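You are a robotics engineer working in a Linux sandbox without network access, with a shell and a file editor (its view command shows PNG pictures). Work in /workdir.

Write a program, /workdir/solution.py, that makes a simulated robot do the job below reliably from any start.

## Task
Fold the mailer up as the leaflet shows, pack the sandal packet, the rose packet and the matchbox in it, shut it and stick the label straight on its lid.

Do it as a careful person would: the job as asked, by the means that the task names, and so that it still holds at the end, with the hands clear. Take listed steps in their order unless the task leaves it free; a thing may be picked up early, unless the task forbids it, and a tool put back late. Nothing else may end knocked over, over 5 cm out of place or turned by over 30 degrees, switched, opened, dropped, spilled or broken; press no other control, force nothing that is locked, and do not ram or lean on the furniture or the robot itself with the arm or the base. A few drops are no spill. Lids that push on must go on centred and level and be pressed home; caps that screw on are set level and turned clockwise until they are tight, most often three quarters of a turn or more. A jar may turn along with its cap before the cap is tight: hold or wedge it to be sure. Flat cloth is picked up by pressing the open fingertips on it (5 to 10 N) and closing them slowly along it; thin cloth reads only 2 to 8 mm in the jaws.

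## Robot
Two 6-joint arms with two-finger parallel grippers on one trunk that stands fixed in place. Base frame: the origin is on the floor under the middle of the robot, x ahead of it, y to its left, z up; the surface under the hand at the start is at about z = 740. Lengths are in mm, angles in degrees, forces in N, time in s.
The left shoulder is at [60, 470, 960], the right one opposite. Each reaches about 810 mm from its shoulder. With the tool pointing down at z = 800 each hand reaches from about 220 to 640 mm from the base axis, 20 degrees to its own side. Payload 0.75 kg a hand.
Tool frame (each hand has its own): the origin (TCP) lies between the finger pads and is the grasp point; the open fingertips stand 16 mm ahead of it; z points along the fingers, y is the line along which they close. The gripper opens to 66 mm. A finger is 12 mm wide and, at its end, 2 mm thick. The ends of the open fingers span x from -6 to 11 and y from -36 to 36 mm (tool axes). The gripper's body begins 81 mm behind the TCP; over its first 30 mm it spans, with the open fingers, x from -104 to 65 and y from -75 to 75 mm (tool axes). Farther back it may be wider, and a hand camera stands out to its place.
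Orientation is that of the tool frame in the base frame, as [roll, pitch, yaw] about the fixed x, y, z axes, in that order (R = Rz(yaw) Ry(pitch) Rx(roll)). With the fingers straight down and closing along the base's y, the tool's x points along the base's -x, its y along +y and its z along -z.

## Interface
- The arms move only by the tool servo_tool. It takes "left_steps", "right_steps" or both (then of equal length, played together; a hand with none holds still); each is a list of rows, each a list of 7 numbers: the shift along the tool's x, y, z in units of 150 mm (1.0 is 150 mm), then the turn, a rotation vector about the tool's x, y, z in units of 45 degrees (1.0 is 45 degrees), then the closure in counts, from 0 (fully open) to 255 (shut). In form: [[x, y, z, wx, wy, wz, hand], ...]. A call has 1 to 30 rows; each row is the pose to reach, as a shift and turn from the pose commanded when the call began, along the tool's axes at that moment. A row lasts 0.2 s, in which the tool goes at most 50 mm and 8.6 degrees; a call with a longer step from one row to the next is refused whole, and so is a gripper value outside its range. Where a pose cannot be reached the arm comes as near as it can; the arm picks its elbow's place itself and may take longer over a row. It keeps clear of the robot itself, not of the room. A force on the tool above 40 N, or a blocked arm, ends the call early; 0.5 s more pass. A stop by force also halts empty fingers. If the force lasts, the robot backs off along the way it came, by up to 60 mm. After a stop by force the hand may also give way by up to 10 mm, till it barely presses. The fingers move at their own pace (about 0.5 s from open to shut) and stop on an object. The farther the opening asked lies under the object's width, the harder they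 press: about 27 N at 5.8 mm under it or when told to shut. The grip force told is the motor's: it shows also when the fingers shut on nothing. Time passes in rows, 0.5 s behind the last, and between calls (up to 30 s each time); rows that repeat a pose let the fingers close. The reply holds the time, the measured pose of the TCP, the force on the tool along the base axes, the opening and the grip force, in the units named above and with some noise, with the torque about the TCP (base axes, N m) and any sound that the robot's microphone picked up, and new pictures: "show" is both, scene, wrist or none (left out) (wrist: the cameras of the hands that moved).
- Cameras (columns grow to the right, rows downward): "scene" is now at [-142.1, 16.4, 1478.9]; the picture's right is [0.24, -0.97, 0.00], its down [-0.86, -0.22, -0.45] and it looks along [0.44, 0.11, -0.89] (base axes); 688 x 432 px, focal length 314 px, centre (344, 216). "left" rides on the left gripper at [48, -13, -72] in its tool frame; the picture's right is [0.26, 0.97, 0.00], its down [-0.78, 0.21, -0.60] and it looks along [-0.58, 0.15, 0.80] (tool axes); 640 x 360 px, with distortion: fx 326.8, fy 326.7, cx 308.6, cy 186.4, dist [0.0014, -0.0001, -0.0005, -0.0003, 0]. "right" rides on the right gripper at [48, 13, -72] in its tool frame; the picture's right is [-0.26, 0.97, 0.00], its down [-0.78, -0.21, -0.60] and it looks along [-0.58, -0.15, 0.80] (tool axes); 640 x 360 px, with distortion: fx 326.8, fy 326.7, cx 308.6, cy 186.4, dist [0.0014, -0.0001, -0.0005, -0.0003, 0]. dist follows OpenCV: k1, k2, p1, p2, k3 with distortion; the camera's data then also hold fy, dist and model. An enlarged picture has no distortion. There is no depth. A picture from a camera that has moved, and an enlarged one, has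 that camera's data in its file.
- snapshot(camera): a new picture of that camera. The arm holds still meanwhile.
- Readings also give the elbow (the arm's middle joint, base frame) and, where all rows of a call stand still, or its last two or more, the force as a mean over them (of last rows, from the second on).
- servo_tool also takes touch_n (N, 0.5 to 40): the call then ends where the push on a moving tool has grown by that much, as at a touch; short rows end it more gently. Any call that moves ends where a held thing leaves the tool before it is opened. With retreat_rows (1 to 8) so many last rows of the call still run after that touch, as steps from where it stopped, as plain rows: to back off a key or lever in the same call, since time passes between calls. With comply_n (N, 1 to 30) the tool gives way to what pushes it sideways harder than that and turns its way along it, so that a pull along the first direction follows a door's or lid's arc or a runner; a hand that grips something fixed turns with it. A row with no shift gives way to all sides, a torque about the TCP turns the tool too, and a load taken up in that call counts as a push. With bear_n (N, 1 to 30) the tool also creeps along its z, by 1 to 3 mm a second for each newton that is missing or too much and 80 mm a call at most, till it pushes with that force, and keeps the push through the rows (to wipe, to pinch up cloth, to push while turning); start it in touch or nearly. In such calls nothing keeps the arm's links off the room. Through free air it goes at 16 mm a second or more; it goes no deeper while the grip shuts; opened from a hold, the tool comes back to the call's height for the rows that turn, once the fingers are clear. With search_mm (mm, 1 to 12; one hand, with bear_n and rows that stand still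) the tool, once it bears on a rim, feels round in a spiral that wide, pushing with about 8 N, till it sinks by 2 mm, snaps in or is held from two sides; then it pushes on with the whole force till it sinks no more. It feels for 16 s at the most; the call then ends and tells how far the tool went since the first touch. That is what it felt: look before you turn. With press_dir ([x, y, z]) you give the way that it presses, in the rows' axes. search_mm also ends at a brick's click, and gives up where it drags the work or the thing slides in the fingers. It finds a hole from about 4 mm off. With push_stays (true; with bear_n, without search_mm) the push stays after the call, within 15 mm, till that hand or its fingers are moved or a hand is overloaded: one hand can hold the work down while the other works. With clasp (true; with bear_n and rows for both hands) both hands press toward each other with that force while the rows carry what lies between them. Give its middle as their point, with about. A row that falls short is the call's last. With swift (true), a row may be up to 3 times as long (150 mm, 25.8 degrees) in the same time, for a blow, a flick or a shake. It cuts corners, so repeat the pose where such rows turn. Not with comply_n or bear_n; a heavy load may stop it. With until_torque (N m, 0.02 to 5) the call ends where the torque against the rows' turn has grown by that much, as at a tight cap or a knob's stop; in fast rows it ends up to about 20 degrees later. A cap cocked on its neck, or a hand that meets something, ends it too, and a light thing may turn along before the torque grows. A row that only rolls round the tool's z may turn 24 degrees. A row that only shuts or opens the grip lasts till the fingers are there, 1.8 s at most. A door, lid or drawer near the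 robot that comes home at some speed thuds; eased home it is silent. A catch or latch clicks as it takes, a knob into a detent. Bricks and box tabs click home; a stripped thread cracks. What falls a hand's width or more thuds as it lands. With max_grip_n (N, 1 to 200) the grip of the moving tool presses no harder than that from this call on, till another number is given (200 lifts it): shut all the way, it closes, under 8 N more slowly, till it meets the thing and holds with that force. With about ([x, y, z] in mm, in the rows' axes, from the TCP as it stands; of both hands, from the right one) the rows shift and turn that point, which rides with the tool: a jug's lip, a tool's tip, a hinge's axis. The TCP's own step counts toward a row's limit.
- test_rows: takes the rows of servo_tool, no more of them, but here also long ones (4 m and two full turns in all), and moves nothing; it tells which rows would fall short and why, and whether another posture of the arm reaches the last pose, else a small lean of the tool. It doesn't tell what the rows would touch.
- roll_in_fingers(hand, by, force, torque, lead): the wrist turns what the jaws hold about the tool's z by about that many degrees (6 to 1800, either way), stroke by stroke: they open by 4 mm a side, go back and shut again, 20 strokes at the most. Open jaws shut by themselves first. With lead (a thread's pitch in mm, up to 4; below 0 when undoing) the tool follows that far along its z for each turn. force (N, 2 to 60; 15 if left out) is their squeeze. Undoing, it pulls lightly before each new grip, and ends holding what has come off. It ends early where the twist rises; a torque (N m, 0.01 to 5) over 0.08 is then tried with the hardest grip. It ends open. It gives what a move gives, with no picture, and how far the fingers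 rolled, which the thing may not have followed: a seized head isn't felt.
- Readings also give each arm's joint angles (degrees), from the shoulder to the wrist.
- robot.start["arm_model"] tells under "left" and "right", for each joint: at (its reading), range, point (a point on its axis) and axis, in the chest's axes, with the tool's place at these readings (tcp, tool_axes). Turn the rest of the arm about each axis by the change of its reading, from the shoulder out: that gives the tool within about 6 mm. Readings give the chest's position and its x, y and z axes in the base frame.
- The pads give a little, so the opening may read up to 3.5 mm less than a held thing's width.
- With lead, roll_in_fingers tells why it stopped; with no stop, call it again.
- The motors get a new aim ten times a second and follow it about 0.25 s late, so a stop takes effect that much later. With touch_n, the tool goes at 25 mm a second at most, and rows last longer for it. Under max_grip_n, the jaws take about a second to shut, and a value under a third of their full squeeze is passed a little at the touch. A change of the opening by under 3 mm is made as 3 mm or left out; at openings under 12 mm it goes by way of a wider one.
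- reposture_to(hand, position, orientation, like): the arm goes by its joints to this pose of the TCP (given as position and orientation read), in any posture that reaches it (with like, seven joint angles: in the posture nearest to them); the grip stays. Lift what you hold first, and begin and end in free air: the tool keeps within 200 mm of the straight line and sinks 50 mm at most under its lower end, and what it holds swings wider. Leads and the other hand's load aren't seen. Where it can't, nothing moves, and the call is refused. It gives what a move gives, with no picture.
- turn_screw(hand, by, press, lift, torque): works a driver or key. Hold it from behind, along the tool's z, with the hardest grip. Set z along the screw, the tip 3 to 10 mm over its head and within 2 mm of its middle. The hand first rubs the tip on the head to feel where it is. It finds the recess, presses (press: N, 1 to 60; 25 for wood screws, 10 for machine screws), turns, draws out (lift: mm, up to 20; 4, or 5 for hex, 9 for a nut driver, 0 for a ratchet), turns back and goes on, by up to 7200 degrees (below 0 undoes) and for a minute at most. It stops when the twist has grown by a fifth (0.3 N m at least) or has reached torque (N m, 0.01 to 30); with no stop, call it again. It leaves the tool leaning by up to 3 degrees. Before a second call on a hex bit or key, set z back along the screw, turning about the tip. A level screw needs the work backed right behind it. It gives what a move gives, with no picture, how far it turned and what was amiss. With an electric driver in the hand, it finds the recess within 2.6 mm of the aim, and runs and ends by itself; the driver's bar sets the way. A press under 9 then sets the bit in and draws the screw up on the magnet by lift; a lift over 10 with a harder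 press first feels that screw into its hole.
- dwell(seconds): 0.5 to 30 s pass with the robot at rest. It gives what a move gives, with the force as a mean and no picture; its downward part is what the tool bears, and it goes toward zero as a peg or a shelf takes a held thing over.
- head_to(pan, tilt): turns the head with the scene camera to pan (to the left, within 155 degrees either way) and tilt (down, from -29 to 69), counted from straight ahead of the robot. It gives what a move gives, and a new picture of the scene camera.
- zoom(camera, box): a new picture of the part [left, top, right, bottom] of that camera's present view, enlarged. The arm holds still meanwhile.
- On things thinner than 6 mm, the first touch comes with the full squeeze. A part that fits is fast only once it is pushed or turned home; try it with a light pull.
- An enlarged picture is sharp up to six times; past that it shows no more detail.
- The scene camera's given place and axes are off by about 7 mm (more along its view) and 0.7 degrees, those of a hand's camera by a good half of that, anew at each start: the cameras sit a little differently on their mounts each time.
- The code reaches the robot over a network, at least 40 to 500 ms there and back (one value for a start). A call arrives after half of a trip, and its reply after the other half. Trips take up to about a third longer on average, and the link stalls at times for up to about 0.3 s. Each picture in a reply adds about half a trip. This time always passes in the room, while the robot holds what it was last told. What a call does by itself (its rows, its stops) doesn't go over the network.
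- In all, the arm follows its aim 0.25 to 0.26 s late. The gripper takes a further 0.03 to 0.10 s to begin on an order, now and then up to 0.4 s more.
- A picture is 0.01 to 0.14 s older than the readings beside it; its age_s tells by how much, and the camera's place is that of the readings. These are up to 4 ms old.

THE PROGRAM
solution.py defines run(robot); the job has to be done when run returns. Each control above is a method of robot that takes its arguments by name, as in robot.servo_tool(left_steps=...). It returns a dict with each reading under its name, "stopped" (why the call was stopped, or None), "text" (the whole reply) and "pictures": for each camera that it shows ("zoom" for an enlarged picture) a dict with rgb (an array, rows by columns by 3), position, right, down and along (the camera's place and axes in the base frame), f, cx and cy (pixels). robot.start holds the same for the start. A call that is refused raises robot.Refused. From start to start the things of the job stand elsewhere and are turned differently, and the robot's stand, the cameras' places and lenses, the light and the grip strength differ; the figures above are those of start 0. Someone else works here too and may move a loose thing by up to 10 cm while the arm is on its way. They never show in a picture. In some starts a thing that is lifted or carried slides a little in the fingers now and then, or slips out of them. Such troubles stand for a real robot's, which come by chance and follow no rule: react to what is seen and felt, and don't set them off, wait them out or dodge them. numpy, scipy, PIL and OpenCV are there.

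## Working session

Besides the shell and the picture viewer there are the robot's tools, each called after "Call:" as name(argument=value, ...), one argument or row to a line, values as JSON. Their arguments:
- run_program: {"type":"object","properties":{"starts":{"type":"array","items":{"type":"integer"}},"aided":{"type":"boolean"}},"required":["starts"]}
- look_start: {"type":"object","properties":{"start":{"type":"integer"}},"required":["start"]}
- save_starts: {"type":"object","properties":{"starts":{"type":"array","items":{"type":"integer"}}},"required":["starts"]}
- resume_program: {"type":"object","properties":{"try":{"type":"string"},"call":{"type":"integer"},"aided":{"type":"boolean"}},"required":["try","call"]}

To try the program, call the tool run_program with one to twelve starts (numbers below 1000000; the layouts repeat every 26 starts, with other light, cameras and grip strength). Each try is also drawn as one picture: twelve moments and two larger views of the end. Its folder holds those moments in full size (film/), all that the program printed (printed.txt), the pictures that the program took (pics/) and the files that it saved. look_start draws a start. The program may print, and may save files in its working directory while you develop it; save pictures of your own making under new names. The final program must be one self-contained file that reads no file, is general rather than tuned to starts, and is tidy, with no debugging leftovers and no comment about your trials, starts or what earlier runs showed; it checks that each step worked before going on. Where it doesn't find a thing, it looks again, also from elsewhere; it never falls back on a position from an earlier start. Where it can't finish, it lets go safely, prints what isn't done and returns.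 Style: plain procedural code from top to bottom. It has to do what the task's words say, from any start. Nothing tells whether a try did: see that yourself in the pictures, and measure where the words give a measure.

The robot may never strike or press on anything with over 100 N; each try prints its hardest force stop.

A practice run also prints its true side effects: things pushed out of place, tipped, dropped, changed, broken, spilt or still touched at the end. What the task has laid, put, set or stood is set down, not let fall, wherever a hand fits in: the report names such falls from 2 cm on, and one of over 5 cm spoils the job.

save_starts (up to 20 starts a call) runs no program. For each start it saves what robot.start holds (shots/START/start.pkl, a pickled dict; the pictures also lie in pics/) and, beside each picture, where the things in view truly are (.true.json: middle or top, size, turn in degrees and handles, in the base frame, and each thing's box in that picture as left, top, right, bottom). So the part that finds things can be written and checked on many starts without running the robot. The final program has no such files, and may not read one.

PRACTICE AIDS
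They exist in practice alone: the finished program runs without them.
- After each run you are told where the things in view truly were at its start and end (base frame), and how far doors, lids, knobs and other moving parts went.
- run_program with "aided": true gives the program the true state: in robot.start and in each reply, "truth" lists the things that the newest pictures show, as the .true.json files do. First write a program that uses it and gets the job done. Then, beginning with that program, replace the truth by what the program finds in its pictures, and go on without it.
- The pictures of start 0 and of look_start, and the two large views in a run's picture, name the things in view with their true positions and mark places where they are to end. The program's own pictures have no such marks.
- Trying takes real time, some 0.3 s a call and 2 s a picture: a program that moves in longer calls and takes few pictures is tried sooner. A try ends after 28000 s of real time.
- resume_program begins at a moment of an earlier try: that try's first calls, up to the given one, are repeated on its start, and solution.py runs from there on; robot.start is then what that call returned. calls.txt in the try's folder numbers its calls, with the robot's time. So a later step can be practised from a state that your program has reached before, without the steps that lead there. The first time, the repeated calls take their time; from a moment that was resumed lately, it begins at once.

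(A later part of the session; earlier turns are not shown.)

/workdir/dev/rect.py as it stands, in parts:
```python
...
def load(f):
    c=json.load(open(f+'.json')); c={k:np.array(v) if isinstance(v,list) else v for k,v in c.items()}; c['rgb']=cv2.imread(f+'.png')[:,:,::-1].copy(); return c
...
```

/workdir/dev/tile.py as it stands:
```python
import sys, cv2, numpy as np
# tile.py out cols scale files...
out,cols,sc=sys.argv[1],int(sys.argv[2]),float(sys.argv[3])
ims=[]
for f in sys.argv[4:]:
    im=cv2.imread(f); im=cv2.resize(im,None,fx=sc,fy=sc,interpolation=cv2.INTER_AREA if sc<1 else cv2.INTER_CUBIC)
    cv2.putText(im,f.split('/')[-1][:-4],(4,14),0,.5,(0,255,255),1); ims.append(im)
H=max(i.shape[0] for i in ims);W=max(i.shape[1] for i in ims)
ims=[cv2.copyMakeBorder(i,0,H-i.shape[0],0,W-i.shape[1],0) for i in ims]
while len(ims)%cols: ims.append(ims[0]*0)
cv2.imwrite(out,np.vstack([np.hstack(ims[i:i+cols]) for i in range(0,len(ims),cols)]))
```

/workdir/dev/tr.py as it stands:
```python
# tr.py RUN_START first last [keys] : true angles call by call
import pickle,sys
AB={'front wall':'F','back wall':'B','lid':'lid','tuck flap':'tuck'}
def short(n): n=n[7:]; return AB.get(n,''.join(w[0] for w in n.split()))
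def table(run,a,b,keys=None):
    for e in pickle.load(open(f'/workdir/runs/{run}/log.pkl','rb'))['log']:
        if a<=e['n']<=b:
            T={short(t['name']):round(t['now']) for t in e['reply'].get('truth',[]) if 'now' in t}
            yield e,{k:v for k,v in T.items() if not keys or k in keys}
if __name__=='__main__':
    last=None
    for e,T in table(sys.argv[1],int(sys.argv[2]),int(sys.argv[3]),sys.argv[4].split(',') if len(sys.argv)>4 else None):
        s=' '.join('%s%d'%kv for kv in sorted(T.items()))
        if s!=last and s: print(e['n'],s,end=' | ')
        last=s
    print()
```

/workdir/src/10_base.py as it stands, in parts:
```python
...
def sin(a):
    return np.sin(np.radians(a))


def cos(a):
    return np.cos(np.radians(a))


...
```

```bash
cd /workdir && for a in "9 393 469" "12 371 455" "14 358 428"; do set -- $a; echo == $1; python3 dev/tr.py 072_start$1 $2 $3 F,B,lid,tuck,llw,rlw; done; ls runs/072_start9 runs/072_start9/film; ls runs/072_start9/pics | tail -20
```

```text
== 9
393 rlw93 | 394 B90 lid-1 llw90 rlw93 tuck0 | 396 B90 lid0 llw90 rlw93 tuck0 | 397 B90 lid1 llw90 rlw93 tuck-1 | 398 B90 lid0 llw90 rlw93 tuck97 | 399 B90 lid0 llw90 rlw93 tuck98 | 403 B90 lid0 llw90 rlw93 tuck102 | 404 F90 lid0 llw90 rlw93 tuck103 | 405 B90 lid0 llw90 rlw93 tuck127 | 406 B90 lid0 llw90 rlw93 tuck128 | 407 B90 lid0 llw90 rlw93 tuck130 | 408 B92 F90 lid67 llw90 rlw93 tuck136 | 409 F90 lid66 llw90 rlw93 tuck103 | 410 B92 F89 lid85 llw90 rlw93 tuck94 | 411 B92 F89 lid81 llw90 rlw93 tuck97 | 412 F89 lid46 llw90 rlw93 tuck80 | 413 rlw93 | 415 B91 F89 lid60 llw90 rlw93 tuck80 | 416 B91 F89 lid80 llw90 tuck80 | 417 B92 F92 lid87 llw90 tuck45 | 418 B92 F92 lid88 llw90 tuck40 | 419 B92 F91 lid86 llw90 tuck58 | 420 F91 lid54 llw90 rlw93 tuck62 | 421 rlw93 | 425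 B91 F91 lid54 llw90 rlw93 tuck62 | 426 B91 F91 lid82 llw90 rlw93 tuck62 | 427 B92 F92 lid87 llw90 rlw93 tuck51 | 428 B92 F92 lid87 llw90 rlw93 tuck48 | 429 B92 F91 lid86 llw90 rlw93 tuck62 | 430 B91 F91 lid54 llw90 rlw93 tuck62 | 431 rlw93 | 434 llw90 | 438 B91 F91 lid54 llw90 rlw93 tuck62 | 439 B91 F91 lid55 llw90 rlw93 tuck62 | 441 B92 F92 lid87 rlw93 tuck62 | 442 B92 F92 lid87 rlw93 tuck59 | 444 B92 F92 lid87 rlw93 tuck57 | 445 B92 F92 lid87 rlw93 tuck55 | 449 B92 F91 lid78 rlw93 tuck62 | 450 B91 F91 lid54 llw90 rlw93 tuck62 | 451 B91 F91 lid64 rlw93 tuck62 | 452 B92 F91 lid83 rlw93 tuck62 | 453 B92 F91 lid85 rlw93 tuck62 | 454 B92 F91 lid84 rlw93 tuck62 | 455 B92 F91 lid85 rlw93 tuck62 | 456 B92 F91 lid84 rlw93 tuck62 | 458 B92 F91 lid79 rlw93 tuck62 | 459 F91 lid54 llw90 rlw93 tuck62 | 460 tuck62 | 
== 12
371 rlw93 | 372 B90 lid-1 llw92 rlw93 tuck0 | 374 B90 lid0 llw92 rlw93 tuck0 | 375 B90 lid-1 llw92 rlw93 tuck0 | 376 B90 lid1 llw92 rlw93 tuck98 | 379 B90 lid0 llw92 rlw93 tuck99 | 381 B90 lid0 llw92 rlw93 tuck101 | 382 F90 lid0 llw92 rlw93 tuck102 | 383 B90 lid0 llw92 rlw93 tuck128 | 385 B90 lid0 llw92 rlw93 tuck130 | 386 B92 F90 lid66 llw92 rlw93 tuck132 | 387 F90 lid65 llw92 rlw93 tuck103 | 388 F90 lid72 llw91 rlw93 tuck102 | 389 F90 lid72 llw92 rlw93 tuck101 | 390 B91 F90 lid41 llw92 rlw93 tuck78 | 391 rlw93 | 393 B91 F90 lid59 llw92 rlw93 tuck78 | 394 B91 F90 lid72 llw91 rlw93 tuck77 | 395 B91 F90 lid72 llw92 rlw93 tuck77 | 397 B91 F90 lid70 llw92 rlw93 tuck77 | 398 F90 lid43 llw92 rlw93 tuck77 | 399 rlw93 | 401 B91 F90 lid49 llw92 rlw93 tuck77 | 402 B91 F90 lid73 llw91 rlw93 tuck77 | 404 B90 F91 lid87 llw88 rlw93 tuck58 | 405 B91 F91 lid81 llw88 rlw93 tuck62 | 406 B91 F91 lid50 llw88 rlw93 tuck62 | 407 rlw93 | 411 B91 F91 lid50 llw88 rlw93 tuck62 | 412 B91 F91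 lid82 llw88 rlw93 tuck62 | 413 B92 F92 lid87 llw89 rlw93 tuck50 | 414 B92 F92 lid87 llw89 rlw93 tuck48 | 415 B92 F91 lid87 llw89 rlw93 tuck58 | 416 B91 F91 lid53 llw89 rlw93 tuck62 | 420 F91 lid53 llw89 tuck62 | 421 B91 lid53 llw89 tuck62 | 424 F91 lid53 llw89 rlw93 tuck62 | 425 B91 F91 lid56 llw89 rlw93 tuck62 | 427 B92 F91 lid86 rlw93 tuck62 | 430 B92 F92 lid87 rlw93 tuck59 | 431 B92 F92 lid87 rlw93 tuck57 | 432 B92 F92 lid87 rlw93 tuck56 | 435 B91 F91 lid83 rlw93 tuck62 | 436 B91 F91 lid54 llw89 rlw93 tuck62 | 437 B91 F91 lid67 rlw93 tuck62 | 438 B92 F91 lid86 rlw93 tuck62 | 439 B92 F91 lid84 rlw93 tuck62 | 440 B92 F91 lid86 rlw93 tuck62 | 441 B92 F91 lid83 rlw93 tuck62 | 442 B92 F91 lid84 rlw93 tuck62 | 443 B92 F91 lid86 rlw93 tuck62 | 444 B92 F91 lid75 rlw93 tuck62 | 445 B91 lid54 llw89 rlw93 tuck62 | 446 rlw93 | 
== 14
358 rlw89 | 359 B90 lid-1 llw90 rlw89 tuck0 | 361 B90 lid0 llw90 rlw89 tuck0 | 362 B90 lid0 llw90 rlw89 tuck-1 | 363 B90 lid0 llw90 rlw89 tuck97 | 366 B90 lid0 llw90 rlw89 tuck98 | 368 B90 lid0 llw90 rlw89 tuck103 | 369 F90 lid0 llw90 rlw89 tuck104 | 370 B90 lid0 llw90 rlw89 tuck131 | 371 B90 lid0 llw90 rlw89 tuck132 | 372 B90 lid0 llw90 rlw89 tuck133 | 373 B92 F90 lid67 llw90 rlw89 tuck132 | 374 F89 lid66 llw90 rlw89 tuck103 | 375 B92 F89 lid84 llw90 rlw88 tuck95 | 376 F89 lid80 llw90 rlw88 tuck98 | 380 B92 F89 lid80 llw90 rlw88 tuck98 | 382 B91 F89 lid91 llw90 rlw89 tuck88 | 384 B91 F89 lid91 llw90 rlw89 tuck89 | 388 B91 F89 lid91 llw90 rlw89 tuck89 | 390 B91 F89 lid91 llw90 rlw89 tuck88 | 391 B91 F89 lid92 llw90 rlw89 tuck88 | 398 llw90 | 402 B91 F89 lid92 rlw89 tuck88 | 405 B91 F89 lid91 rlw89 tuck88 | 
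runs/072_start9:
calls.txt
ck_108.pkl
ck_140.pkl
ck_158.pkl
ck_176.pkl
ck_215.pkl
ck_241.pkl
ck_272.pkl
ck_302.pkl
ck_32.pkl
ck_363.pkl
ck_393.pkl
ck_424.pkl
ck_432.pkl
ck_82.pkl
ck_95.pkl
film
film.png
log.pkl
notes.txt
pics
printed.txt
solution.py

runs/072_start9/film:
00_0s.png
01_49s.png
02_87s.png
03_146s.png
04_212s.png
05_299s.png
06_416s.png
07_582s.png
08_767s.png
09_949s.png
10_1119s.png
11_1280s.png
496_zoom.json
496_zoom.png
518_zoom.json
518_zoom.png
519_zoom.json
519_zoom.png
520_zoom.json
520_zoom.png
521_zoom.json
521_zoom.png
522_zoom.json
522_zoom.png
523_zoom.json
523_zoom.png
524_zoom.json
524_zoom.png
525_zoom.json
525_zoom.png
526_zoom.json
526_zoom.png
```

```bash
cd /workdir && for s in 9 12 14; do echo == $s; sed -n '/after lock_sides/,/checkpoint packed/p' runs/072_start$s/notes.txt | grep -v "look\| err " | cut -c1-230 | head -32; done; grep -n "41[0-9]\|42[0-4]" runs/072_start9/calls.txt | head -20 | cut -c1-150
```

```text
== 9
[302] == checkpoint after lock_sides [368, 22, 741] y-93 t0 wL=0
[315]   hover sandal packet [0.87] [ 0.6 -0.4  0.9]
[317] sandal packet r tip [185.7  94.9   5.1] lag [2.7 2.9 3. ] F [-2.3  4.5  4. ] o37.1 7.9
[322] sandal packet r tip [-36.2   2.8   7.8] lag [0.1 1.3 0.3] F [ 2.7 -1.6  5.1] o37.1
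[327]   packed? sandal packet 1.45 {'sand': [-35.0, 2.0, 13.0, 0, 0], 'rose': [169.0, 196.0, 11.0, -21, 0], 'matc': [336.0, 65.0, 8.0, 30, 0]}
[330]   hover rose packet [0.81] [-0.5 -1.   0.4]
[332] rose packet r tip [165.2 194.    4.7] lag [1.5 2.8 3.2] F [ 5.8 -8.8  2.4] o37.1 7.0
[337] rose packet r tip [36.9  2.8  7.5] lag [-0.9  1.2  0.6] F [-1.6  0.9  2.9] o37.1
[342]   packed? rose packet 1.06 {'sand': [-36.0, 2.0, 13.0, -1, 0], 'rose': [35.0, 6.0, 13.0, -1, 0], 'matc': [335.0, 65.0, 8.0, 29, 0]}
[350]   hover matchbox [1.0] [-0.7 -1.1 -0.2]
[352] matchbox r tip [331.6  64.6   7.2] lag [2.2 3.4 0.8] F [ 0.9 -0.7  5.6] o36.5 7.5
[358] matchbox r tip [-0.4  3.7  9.5] lag [ 0.4  0.4 -1.5] F [-5.9  3.3  7.6] o36.5
[363]   packed? matchbox 1.65 {'sand': [-49.0, 4.0, 13.0, -8, 0], 'rose': [46.0, 8.0, 13.0, 6, 0], 'matc': [-1.0, 3.0, 10.0, 0, 0]}
[363] == checkpoint packed [361, -16, 741] y-90 t0 wR=0
== 12
[280] == checkpoint after lock_sides [356, -33, 741] y-86 t0 wR=0
[293]   hover sandal packet [0.81] [ 1.4 -1.7  1.7]
[295] sandal packet r tip [284.8  49.3   7. ] lag [1.  3.1 1. ] F [-0.1 -2.   4.5] o37.1 7.8
[300] sandal packet r tip [-34.6   4.2   8.1] lag [-1.4 -0.1 -0. ] F [-2.   0.4  7.2] o37.1
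[305]   packed? sandal packet 1.19 {'sand': [-32.0, 7.0, 13.0, 0, 0], 'rose': [278.0, 236.0, 11.0, 30, 0], 'matc': [215.0, 169.0, 8.0, -85, 0]}
[308]   hover rose packet [0.88] [ 1.1 -1.   1.2]
[310] rose packet r tip [273.2 231.5   4.4] lag [2.  4.7 3.6] F [ 3.  -5.7  3.9] o37.1 7.6
[316] rose packet r tip [38.5  3.3  7.5] lag [-2.5  0.8  0.6] F [-2.1  0.1  4. ] o37.1
[321]   packed? rose packet 1.11 {'sand': [-34.0, 8.0, 13.0, 0, 0], 'rose': [33.0, 10.0, 13.0, -2, 0], 'matc': [214.0, 167.0, 8.0, -86, 0]}
[329]   hover matchbox [0.78] [1.4 0.4 3.7]
[331] matchbox r tip [212.3 163.1   3.8] lag [-0.3  3.2  4.2] F [ 4.1 -4.9  2.5] o36.8 8.0
[336] matchbox r tip [0.9 1.1 5.8] lag [-0.9  2.9  2.2] F [-2.   0.8  2.7] o36.8
[341]   packed? matchbox 1.36 {'sand': [-55.0, 13.0, 13.0, -9, 0], 'rose': [47.0, 11.0, 13.0, 3, 0], 'matc': [-5.0, 2.0, 10.0, 0, 0]}
[341] == checkpoint packed [355, -20, 741] y-88 t0 wR=0
== 14
[268] == checkpoint after lock_sides [374, 34, 741] y-90 t0 tL=88 wL=0
[281]   hover sandal packet [0.61] [ 1.1 -1.   0.9]
[283] sandal packet r tip [181.6 169.1   6.6] lag [4.5 2.2 1.4] F [ 1.2 -2.6  4.5] o37.2 8.7
[288] sandal packet r tip [-36.7   2.6  10. ] lag [ 0.7  1.5 -1.9] F [-1.2  0.2  7.8] o37.2
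[293]   packed? sandal packet 1.31 {'sand': [-34.0, 3.0, 13.0, 0, 0], 'rose': [321.0, 116.0, 11.0, -90, 0], 'matc': [157.0, 272.0, 8.0, 19, 0]}
[296]   hover rose packet [0.91] [ 0.4 -2.1  0.6]
[298] rose packet r tip [318.5 111.4   5.7] lag [0.9 2.9 2.3] F [ 3.6 -5.9  3.3] o37.2 8.5
[303] rose packet r tip [35.3  2.4  8.8] lag [ 0.6  1.7 -0.8] F [-1.7 -0.   5.6] o37.2
[308]   packed? rose packet 1.05 {'sand': [-34.0, 3.0, 13.0, 0, 0], 'rose': [35.0, 5.0, 13.0, 0, 0], 'matc': [157.0, 272.0, 8.0, 19, 0]}
[316]   hover matchbox [0.5] [-0.8 -0.8  3.5]
[318] matchbox r tip [155.5 267.1   3.5] lag [1.4 3.6 4.5] F [ 5.4 -9.5  3.8] o36.8 5.3
[323] matchbox r tip [0.3 1.3 6.8] lag [-0.3  2.7  1.2] F [ 5.  -2.9  4. ] o36.5
[328]   packed? matchbox 1.46 {'sand': [-45.0, 5.0, 13.0, -4, 0], 'rose': [54.0, 9.0, 13.0, 9, 0], 'matc': [5.0, 5.0, 10.0, 2, 0]}
[328] == checkpoint packed [357, -9, 741] y-91 t0 wL=0 wR=0
152:152 410.3 s dwell
153:153 414.1 s servo_tool
154:154 415.9 s servo_tool
155:155 417.5 s servo_tool
156:156 420.7 s servo_tool
157:157 424.7 s servo_tool
410:410 1149.5 s servo_tool
411:411 1150.8 s servo_tool
412:412 1152.4 s servo_tool
413:413 1156.2 s servo_tool
414:414 1156.5 s zoom
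415:415 1160.3 s servo_tool
416:416 1161.7 s servo_tool
417:417 1164.5 s servo_tool
418:418 1168.3 s dwell
419:419 1169.8 s servo_tool
420:420 1171.4 s servo_tool
421:421 1175.0 s servo_tool
422:422 1175.2 s zoom
423:423 1175.8 s zoom
```

```bash
cd /workdir; head -30 src/24_things.py
```

```text
# ---------------------------------------------------------------- the goods and the label in a picture

GOODS = {"sandal packet": (38, 70, 22), "rose packet": (38, 70, 22), "matchbox": (37, 56, 17)}
SIZES = {**GOODS, "label": (60, 80, 0)}
HUES = {"sandal packet": [(27, 10, 0.55)], "rose packet": [(-12, 22, 0.25)], "matchbox": [(48, 10, 0.58), (13, 9, 0.25)]}
FEEDER_TOP = 75.0


def likeness(rgb, name):
    """How much each pixel looks like that thing, from 0 to 1. HUES has its colours: hue, leeway, least saturation."""
    hue, saturation, value = cv2.cvtColor(cv2.GaussianBlur(rgb.astype(np.float32), (0, 0), 0.6), cv2.COLOR_RGB2HSV).transpose(2, 0, 1)
    if name == "label":
        return np.clip((value / np.median(value) - 1.1) * 2.5, 0, 1) * np.clip((0.36 - saturation) * 12, 0, 1)
    like = np.max([np.clip((width - abs(wrap(hue - middle))) / 4 + 0.5, 0, 1) * np.clip((saturation - least) * 10 + 0.5, 0, 1)
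                   for middle, width, least in HUES[name]], 0) * np.clip(value / 12 - 1, 0, 1)
    return cv2.morphologyEx(like, cv2.MORPH_CLOSE, np.ones((5, 5)))


def block_corners(pose, size, base):
    return place(pose, [(x * size[0] / 2, y * size[1] / 2, base + z * size[2]) for x in (-1, 1) for y in (-1, 1) for z in (0, 1)])


def block_guesses(cam, image, size, base):
    """The few poses on the table where the image is high within the block and low around it."""
    pitch, x0, y0, half = 3.0, 170, -560, 26
    plan = from_above(dict(cam, rgb=image), (x0, 790), (y0, 560), pitch, TABLE + base + size[2] / 2)
    grid = np.stack(np.meshgrid(*[np.arange(-half, half + 1) * pitch] * 2), -1)
    scores = []
```

```bash
cd /workdir && cat > dev/gd.py <<'EOF'
# gd.py RUN_START first last : goods in the tray's axes call by call
import pickle,sys,numpy as np
def rz(a): a=np.radians(a); return np.array([[np.cos(a),-np.sin(a)],[np.sin(a),np.cos(a)]])
last=None; m=None
for e in pickle.load(open(f'/workdir/runs/{sys.argv[1]}/log.pkl','rb'))['log']:
    T={t['name']:t for t in e['reply'].get('truth',[])}
    m=T.get('mailer',m)
    if int(sys.argv[2])<=e['n']<=int(sys.argv[3]) and m:
        s='box %s %d '%([int(x) for x in m['centre'][:2]],m['yaw'])+' '.join('%s %s %d t%d'%(n[:2],(rz(m['yaw']).T@(np.array(T[n]['centre'][:2])-m['centre'][:2])).round().astype(int).tolist(),(T[n]['yaw']-m['yaw']+90)%180-90,T[n]['tilt']) for n in ('sandal packet','rose packet','matchbox') if n in T)
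        if s!=last: print(e['n'],e['name'][:5],'o',e['reply'].get('right_opening'),s)
        last=s
EOF
python3 dev/gd.py 072_start12 320 341; python3 dev/gd.py 072_start14 308 328;  python3 dev/gd.py 072_start9 342 363
```

```text
320 zoom o None box [355, -14] -90 sa [-34, 7] 1 t0 ro [33, 9] -1 t0 ma [212, 168] -85 t0
324 servo o 33.6 box [355, -20] -88 sa [-53, 12] -9 t0 ro [42, 11] 1 t0 ma [212, 161] -87 t0
331 servo o 36.8 box [355, -20] -88 sa [-53, 12] -9 t0 ro [42, 11] 1 t0 ma [212, 157] -89 t0
332 servo o 36.8 box [355, -20] -88 sa [-53, 12] -9 t0 ro [42, 11] 1 t0 ma [211, 157] -89 t1
333 servo o 36.8 box [355, -20] -88 sa [-53, 12] -9 t0 ro [42, 11] 1 t0 ma [145, -15] 1 t0
334 servo o 36.8 box [355, -20] -88 sa [-53, 12] -9 t0 ro [42, 11] 1 t0 ma [-7, 2] 0 t0
336 servo o 36.8 box [355, -20] -88 sa [-53, 12] -9 t0 ro [42, 11] 1 t0 ma [-6, 1] 0 t0
337 servo o 41.6 box [355, -20] -88 sa [-56, 12] -9 t0 ro [46, 10] 3 t0 ma [-5, 1] 0 t0
308 zoom o None box [356, -13] -90 sa [-34, 3] 0 t0 ro [35, 5] 0 t0 ma [158, 272] 19 t0
311 servo o 34.0 box [357, -9] -91 sa [-46, 5] -4 t0 ro [53, 9] 9 t0 ma [157, 274] 20 t0
318 servo o 36.8 box [357, -9] -91 sa [-46, 5] -4 t0 ro [53, 9] 9 t0 ma [153, 273] 18 t0
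319 servo o 36.8 box [357, -9] -91 sa [-46, 5] -4 t0 ro [53, 9] 9 t0 ma [153, 274] 18 t0
320 servo o 36.8 box [357, -9] -91 sa [-46, 5] -4 t0 ro [53, 9] 9 t0 ma [155, -3] 2 t1
321 servo o 36.8 box [357, -9] -91 sa [-46, 5] -4 t0 ro [53, 9] 9 t0 ma [3, 5] 2 t1
322 servo o 36.8 box [357, -9] -91 sa [-46, 5] -4 t0 ro [53, 9] 9 t0 ma [4, 5] 2 t1
323 servo o 36.5 box [357, -9] -91 sa [-46, 5] -4 t0 ro [53, 9] 9 t0 ma [5, 5] 2 t1
324 servo o 41.6 box [357, -9] -91 sa [-45, 5] -4 t0 ro [54, 9] 9 t0 ma [5, 5] 2 t0
342 zoom o None box [360, -15] -90 sa [-36, 2] 0 t0 ro [35, 7] 0 t0 ma [334, 69] 30 t0
345 servo o 34.1 box [361, -16] -90 sa [-49, 4] -7 t0 ro [46, 9] 7 t0 ma [333, 68] 30 t0
352 servo o 36.5 box [361, -16] -90 sa [-49, 4] -7 t0 ro [46, 9] 7 t0 ma [330, 66] 30 t0
353 servo o 36.5 box [361, -16] -90 sa [-49, 4] -7 t0 ro [46, 9] 7 t0 ma [328, 68] 31 t0
354 servo o 36.5 box [361, -16] -90 sa [-49, 4] -7 t0 ro [46, 9] 7 t0 ma [211, 25] 60 t29
355 servo o 36.5 box [361, -16] -90 sa [-49, 4] -7 t0 ro [46, 9] 7 t0 ma [147, -9] 0 t0
356 servo o 36.5 box [361, -16] -90 sa [-49, 4] -7 t0 ro [46, 9] 7 t0 ma [-1, 1] 0 t0
357 servo o 36.5 box [361, -16] -90 sa [-49, 4] -7 t0 ro [46, 9] 7 t0 ma [-2, 3] 0 t1
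358 servo o 36.5 box [361, -16] -90 sa [-49, 4] -7 t0 ro [46, 9] 7 t0 ma [-2, 3] 0 t0
360 servo o 41.4 box [361, -16] -90 sa [-49, 4] -7 t0 ro [46, 9] 7 t0 ma [-1, 3] 1 t0
```

```bash
cd /workdir && cat dev/load.py; cat src/22_track.py; python3 - <<'EOF'
import sys; sys.path.insert(0,'dev')
import glob
print(sorted(glob.glob('/workdir/runs/072_start14/pics/*zoom.png'))[-14:])
print(sorted(glob.glob('/workdir/runs/072_start9/pics/*zoom.png'))[-24:])
EOF
```

```text
import glob,pickle,sys
for f in sorted(glob.glob('/workdir/src/*.py')): exec(open(f).read())
np.set_printoptions(precision=2,suppress=True,linewidth=200)
def note(*a): print(*a)
def loadlog(run):
    d=pickle.load(open(f'/workdir/runs/{run}/log.pkl','rb')); S.update(d['S']); return d['log']
def loadpic(run,name):
    import json
    f=f'/workdir/runs/{run}/pics/{name}'; c=json.load(open(f+'.json')); c['rgb']=cv2.imread(f+'.png')[:,:,::-1].copy(); return camera_of(c)
def jac(h,q):
    p,R=forward(h,q); J=np.zeros((6,6))
    for j in range(6):
        d=np.zeros(6); d[j]=.01; p2,R2=forward(h,q+d); J[:3,j]=(p2-p)/1000/np.radians(.01); J[3:,j]=turn_of(R2@R.T)/.01
    return J
exec(open('/workdir/dev/common.py').read())
def zooms(run):
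    "yield (log entry, camera with corrected pose, truth dict)"
    log=loadlog(run); E=[e for e in log if e['name']=='zoom']; F=sorted(glob.glob(f'/workdir/runs/{run}/pics/*_zoom.png'),key=lambda f:int(f.split('/')[-1].split('_')[0]))[-len(E):]
    for e,f in zip(E,F):
        c=dict(loadpic(run,f.split('/')[-1][:-4]),p=S['scene']['p'],R=S['scene']['R']); yield e,c,{t['name']:t for t in e['reply'].get('truth',[])}
def true_angles(T): return {n:T['mailer '+l]['now'] for n,l in LONG.items() if 'mailer '+l in T}


# ---------------------------------------------------------------- the mailer in a picture

def list_rims():
    """Points round all panels: each one's panel, place in the flat blank, way outward, and whether it is on a cut."""
    rows = []
    for k, (name, (_, _, _, outline)) in enumerate(PANELS.items()):
        creases = [panel[1:3] for other, panel in PANELS.items() if name in (other, panel[0]) and panel[0]]
        for p, n in zip(*edge_samples(np.array(outline, float), 5.0, 7.0)):
            rows.append((k, *p[:2], CARD / 2, *n, all(abs((p[:2] - spot) @ out) > 1 for spot, out in creases)))
    rows = np.array(rows)
    return rows[:, 0].astype(int), rows[:, 1:4], rows[:, 4:7], rows[:, 7] > 0


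def map_panels():
    chart = np.full((400, 400), 255, np.uint8)
    for k, (_, _, _, outline) in enumerate(PANELS.values()):
        cv2.fillPoly(chart, [np.round(np.array(outline) + (200, 120)).astype(np.int32)], k)
    return chart


RIM_PANEL, RIM_POINTS, RIM_OUTWARD, RIM_CUT = list_rims()
PANEL_CHART = map_panels()
GRID = np.argwhere(PANEL_CHART[::7, ::7] < 255) * 7
FLAT_PANEL = np.r_[RIM_PANEL, PANEL_CHART[GRID[:, 0], GRID[:, 1]]]
FLAT = np.r_[RIM_POINTS, np.c_[GRID[:, ::-1] - (200, 120), np.zeros(len(GRID))]]


def panel_frames(pose, angles):
    """The turns and shifts that take each panel's points from the flat blank to the base frame."""
    frames = {"floor": (rz(pose[2]), vec(pose[0], pose[1], TABLE))}
    for name, (parent, crease, out, _) in list(PANELS.items())[1:]:
        pivot, M = vec(*crease, CARD / 2), turn(vec(out[1], -out[0], 0) * angles[name])
        frames[name] = frames[parent][0] @ M, frames[parent][0] @ (pivot - M @ pivot) + frames[parent][1]
    return np.array([f[0] for f in frames.values()]), np.array([f[1] for f in frames.values()])


def carried(frames, panels, points):
    return np.einsum("nij,nj->ni", frames[0][panels], points) + frames[1][panels]


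def mailer_mask(cam, frames):
    mask = np.zeros(cam["rgb"].shape[:2], np.uint8)
    for (_, _, _, outline), M, shift in zip(PANELS.values(), *frames):
        for z in (0, CARD):
            corners = project(cam, np.c_[outline, np.full(len(outline), z)] @ M.T + shift)
            cv2.fillPoly(mask, [np.round(corners * 16).astype(np.int32)], 1, shift=4)
    return cv2.morphologyEx(mask, cv2.MORPH_CLOSE, np.ones((7, 7), np.uint8))


def hidden_by_mailer(cam, frames, points):
    hidden = np.zeros(len(points), bool)
    for k, (M, shift) in enumerate(zip(*frames)):
        eye, ends = (cam["p"] - shift) @ M - UP * CARD / 2, (points - shift) @ M - UP * CARD / 2
        crossing = eye + (ends - eye) * (eye[2] / (eye[2] - ends[:, 2:] + 1e-9))
        u, v = np.clip(crossing[:, :2] + (200, 120), 0, 399).astype(int).T
        hidden |= (ends[:, 2] * np.sign(eye[2]) < -1) & (PANEL_CHART[v, u] == k)
    return hidden


def in_view(cam, uv):
    """Which pixels lie in the picture and are not covered by an arm."""
    inside = np.all((uv > 4) & (uv < vec(*cam["rgb"].shape[1::-1]) - 5), 1)
    for centres, radii in cam.get("arms", ()):
        sizes = cam["f"] * radii / ((centres - cam["p"]) @ cam["R"][:, 2])
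        inside &= np.all(np.linalg.norm(uv[:, None] - project(cam, centres), axis=2) > sizes + 3, 1)
    return inside


def rim_normals(cam, frames):
    """The rim points' pixels, the rims' normals there, and whether a rim is seen from the side well enough."""
    uv = project(cam, carried(frames, RIM_PANEL, RIM_POINTS))
    along = project(cam, carried(frames, RIM_PANEL, RIM_POINTS + np.cross(RIM_OUTWARD, UP))) - uv
    length = np.linalg.norm(along, axis=1, keepdims=True)
    return uv, along[:, ::-1] * (1, -1) / (length + 1e-9), length[:, 0] > 0.3 * np.median(length)


def outline_marks(cam, frames, images, reach):
    """Points on the mailer's outline: their panels, places in the flat blank, normals, where they were found, and if."""
    uv, normals, clear = rim_normals(cam, frames)
    thick = ((project(cam, carried(frames, RIM_PANEL, RIM_POINTS + UP * CARD / 2)) - uv) * normals).sum(1)
    mask = mailer_mask(cam, frames).astype(float)
    ahead, behind = (sample(mask, uv + sign * normals * (abs(thick)[:, None] + 2.5)) for sign in (1, -1))
    keep, sign = (abs(behind - ahead) > 0.9) & clear & in_view(cam, uv), np.sign(behind - ahead)
    points, normals = (RIM_POINTS + np.outer(np.sign(thick) * sign, UP) * CARD / 2)[keep], (normals * sign[:, None])[keep]
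    found, ok = card_edges(images, project(cam, carried(frames, RIM_PANEL[keep], points)), normals, reach)
    return RIM_PANEL[keep], points, normals, found, ok


def flute_marks(cam, frames, images, reach):
    """The same for cut edges that face the camera, which the pattern of their flutes tells from shadows."""
    uv, normals, clear = rim_normals(cam, frames)
    points = carried(frames, RIM_PANEL, RIM_POINTS)
    facing = ((carried(frames, RIM_PANEL, RIM_POINTS + RIM_OUTWARD) - points) * (cam["p"] - points)).sum(1)
    keep = RIM_CUT & clear & (facing > 0.6 * np.linalg.norm(cam["p"] - points, axis=1)) & ~hidden_by_mailer(cam, frames, points)
    keep &= in_view(cam, uv)
    uv, normals, offsets = uv[keep], normals[keep], np.arange(-reach, reach + 0.01, 0.5)
    line = uv[:, None] + offsets[None, :, None] * normals[:, None]
    patch = sample(cam["rgb"][..., 0].astype(np.float32), line[:, :, None] + np.arange(-6, 7)[:, None] * (normals[:, ::-1] * (1, -1))[:, None, None])
    ripple = np.median(abs(patch[..., 4:] - 2 * patch[..., 2:-2] + patch[..., :-4]), 2) / (patch.mean(2) + 30)
    shift, strength = strongest(np.nan_to_num(ripple * (sample(images[1], line) > 0.08)), offsets)
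    return RIM_PANEL[keep], RIM_POINTS[keep], normals, uv + shift[:, None] * normals, strength > 0.15


def fit_mailer(cam, pose, angles, doubts, reaches=(24, 12, 6, 3)):
    """The mailer's pose, and the angles of the creases named in doubts (each with its spread), that fit its edges.
    Also the share of its outline that was found where it should be."""
    images, names = warmth(cam["rgb"]), list(doubts)
    start = np.r_[pose, [angles[name] for name in names]]
    x, spread, share = start, np.r_[30, 30, 10, list(doubts.values())], 0.0

    def frames_of(x):
        return panel_frames(x, {**angles, **dict(zip(names, x[3:]))})

    for reach in reaches:
        outline, flutes = (marks(cam, frames_of(x), images, reach) for marks in (outline_marks, flute_marks))
        panels, points, normals, found = (np.concatenate([a[outline[4]], b[flutes[4]]]) for a, b in zip(outline[:4], flutes))
        if outline[4].sum() < 20:
            return pose, angles, 0.0

        def misfit(x):
            return np.r_[((project(cam, carried(frames_of(x), panels, points)) - found) * normals).sum(1), (x - start) / spread * 2]

        def loss(z):
            return np.where(np.arange(len(z)) < len(panels), [np.log1p(z), 1 / (1 + z), -1 / (1 + z)**2], [z, z * 0 + 1, z * 0])

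        fit = least_squares(misfit, x, loss=loss, f_scale=max(0.8, reach / 4), xtol=1e-4, max_nfev=15)
        x, share = fit.x, (abs(fit.fun[:outline[4].sum()]) < 1.5).sum() / len(outline[4])
    return x[:3], {**angles, **dict(zip(names, x[3:]))}, share


def search_mailer(cam):
    """Rough pose of the mailer, folded as last seen, and how well the picture bears it out (0 to 1)."""
    pitch, x0, y0, size = 4.0, 60, -460, 72
    share = warmth(from_above(cam, (x0, 900), (y0, 560), pitch, TABLE))[1]
    votes = ((share > 0.09) & (share < 0.36)).astype(np.float32) - (share < -0.02)
    best = (-1, None)
    for yaw in range(-180, 180, 3):
        shape = np.zeros((2 * size + 1, 2 * size + 1), np.uint8)
        for (_, _, _, outline), M, shift in zip(PANELS.values(), *panel_frames(vec(*S["box"][:2], yaw), S["angles"])):
            rays = np.c_[outline, np.zeros(len(outline))] @ M.T + shift - cam["p"]
            shadow = cam["p"][:2] + rays[:, :2] * (TABLE - cam["p"][2]) / rays[:, 2:]
            cv2.fillPoly(shape, [np.round(((shadow - S["box"][:2]) / pitch + size) * 16).astype(np.int32)], 1, shift=4)
        band = cv2.dilate(shape, np.ones((9, 9), np.uint8)) - shape
        kernel = (shape / shape.sum() - band / band.sum()).astype(np.float32) / 2
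        _, score, _, (u, v) = cv2.minMaxLoc(cv2.filter2D(votes, -1, kernel, borderType=cv2.BORDER_CONSTANT))
        if score > best[0]:
            best = (score, vec(x0 + u * pitch, y0 + v * pitch, yaw))
    return best[1], best[0]
['/workdir/runs/072_start14/pics/355_zoom.png', '/workdir/runs/072_start14/pics/362_zoom.png', '/workdir/runs/072_start14/pics/375_zoom.png', '/workdir/runs/072_start14/pics/376_zoom.png', '/workdir/runs/072_start14/pics/392_zoom.png', '/workdir/runs/072_start14/pics/408_zoom.png', '/workdir/runs/072_start14/pics/430_zoom.png', '/workdir/runs/072_start14/pics/439_zoom.png', '/workdir/runs/072_start14/pics/447_zoom.png', '/workdir/runs/072_start14/pics/448_zoom.png', '/workdir/runs/072_start14/pics/456_zoom.png', '/workdir/runs/072_start14/pics/480_zoom.png', '/workdir/runs/072_start14/pics/481_zoom.png', '/workdir/runs/072_start14/pics/482_zoom.png']
['/workdir/runs/072_start9/pics/379_zoom.png', '/workdir/runs/072_start9/pics/392_zoom.png', '/workdir/runs/072_start9/pics/393_zoom.png', '/workdir/runs/072_start9/pics/400_zoom.png', '/workdir/runs/072_start9/pics/415_zoom.png', '/workdir/runs/072_start9/pics/416_zoom.png', '/workdir/runs/072_start9/pics/431_zoom.png', '/workdir/runs/072_start9/pics/447_zoom.png', '/workdir/runs/072_start9/pics/469_zoom.png', '/workdir/runs/072_start9/pics/477_zoom.png', '/workdir/runs/072_start9/pics/478_zoom.png', '/workdir/runs/072_start9/pics/479_zoom.png', '/workdir/runs/072_start9/pics/488_zoom.png', '/workdir/runs/072_start9/pics/489_zoom.png', '/workdir/runs/072_start9/pics/496_zoom.png', '/workdir/runs/072_start9/pics/518_zoom.png', '/workdir/runs/072_start9/pics/519_zoom.png', '/workdir/runs/072_start9/pics/520_zoom.png', '/workdir/runs/072_start9/pics/521_zoom.png', '/workdir/runs/072_start9/pics/522_zoom.png',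 '/workdir/runs/072_start9/pics/523_zoom.png', '/workdir/runs/072_start9/pics/524_zoom.png', '/workdir/runs/072_start9/pics/525_zoom.png', '/workdir/runs/072_start9/pics/526_zoom.png']
```

```bash
cd /workdir && python3 dev/tile.py /tmp/t.png 3 0.75 runs/072_start9/pics/{415,469,479}_zoom.png runs/072_start14/pics/{430,439,480}_zoom.png
```

```text
(no output)
```

View /tmp/t.png

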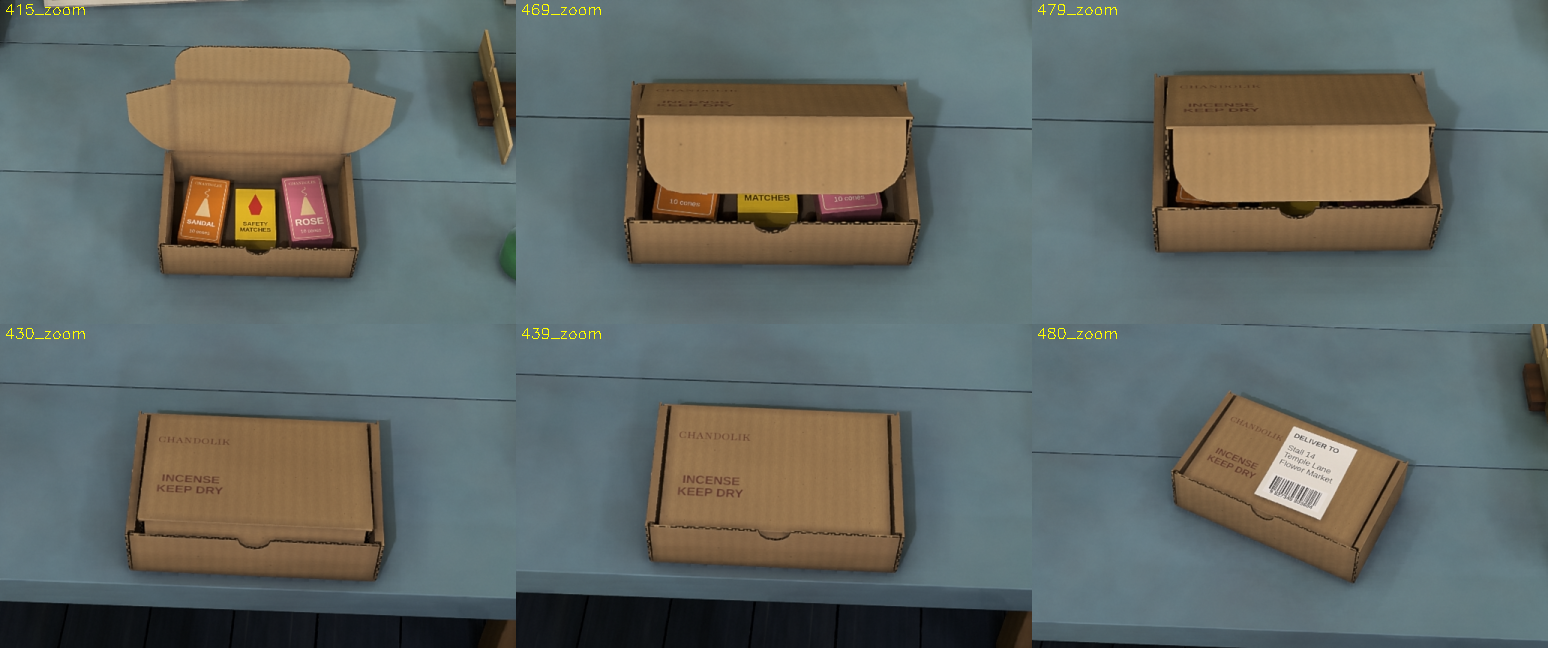

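```bash
cd /workdir && for s in 0 2 15 3 9 12 14; do echo == $s; sed -n '/after fold_walls/,/after raise_sides/p' runs/072_start$s/notes.txt | grep "\] pry\|look\|FAIL" | sed -E 's/\[[-0-9., ]+\] \[[-0-9. ]+\]//' | cut -c1-110 | tr '\n' ';' | cut -c1-1300; echo; done
```

```text
== 0
[198] pry -1.7 52.5 50.0 49.0 5.6;[204] look  lt=1? li=6?;[217] look  front=71? back=60? lo=1? lt=1? li=5?;[230] look  front=71? back=60? lo=1? lt=6? li=18?;[243] look  front=71? back=60? lo=10? lt=17? li=37?;[244] FAILED the left side does not stand;

== 2
[172] pry -1.71 52.5 50.1 43.2 0.1;[178] look  lt=0? li=4?;[185] pry -1.53 52.37 52.0 49.7 4.8;[191] look  lt=1? li=7?;[204] look  front=73? back=62? lo=51? lt=1? li=10?;[211] pry -2.13 52.5 52.2 49.7 4.5;[217] look  rt=1 ri=6;[230] look  front=73? back=62? ro=1? rt=7? ri=20(30);[243] look  front=73? back=61? ro=10? rt=18(0) ri=38(58);[256] look  front=73? back=61? ro=9? rt=19(0) ri=41(59);[257] FAILED the right side does not stand;

== 15
[161] pry -1.55 52.5 51.0 49.9 5.3;[167] look  lt=1? li=6?;[180] look  front=72? back=61? lo=2? lt=6? li=19?;[193] look  front=71? back=61? lo=13? lt=18? li=38?;[206] look  front=72? back=61? lo=11? lt=19? li=41?;[207] FAILED the left side does not stand;

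== 3
[185] pry -1.78 52.5 53.0 51.5 6.1;[191] look  lt=1? li=7?;[204] look  front=71? back=61? lo=53? lt=1? li=10?;[211] pry -1.6 52.5 52.7 51.1 6.6;[217] look  rt=1? ri=7;[230] look  front=71? back=61? ro=51? rt=1? ri=10;

== 9
[183] pry -1.68 52.5 50.2 49.4 5.3;[189] look  lt=1? li=4;[196] pry -1.78 52.29 51.0 49.1 5.5;[202] look  ERR[ 1.2 -0.3 -0. ] lt=2? li=9;[215] look  front=74? back=62? lo=52? lt=2 li=12;[222] pry -1.9 52.5 51.2 49.4 6.1;[228] look  rt=1? ri=6?;[241] look  front=74? back=61? ro=51? rt=1? ri=10?;

== 12
[167] pry -1.68 52.5 51.1 49.0 6.7;[173] look  lt=1? li=7?;[186] look  front=72? back=62? lo=51? lt=1? li=10?;[193] pry -1.79 52.5 51.8 49.3 6.5;[199] look  rt=1? ri=7;[212] look  front=72? back=62? ro=52? rt=1? ri=10;

== 14
[170] pry -1.73 52.5 52.5 50.8 5.5;[176] look  lt=1 li=6;[189] look  front=72? back=62? lo=51? lt=0 li=10;[196] pry -1.92 52.5 51.9 50.6 4.8;[202] look  rt=1? ri=6?;[215] look  front=72? back=61? ro=51? rt=1? ri=10?;
```

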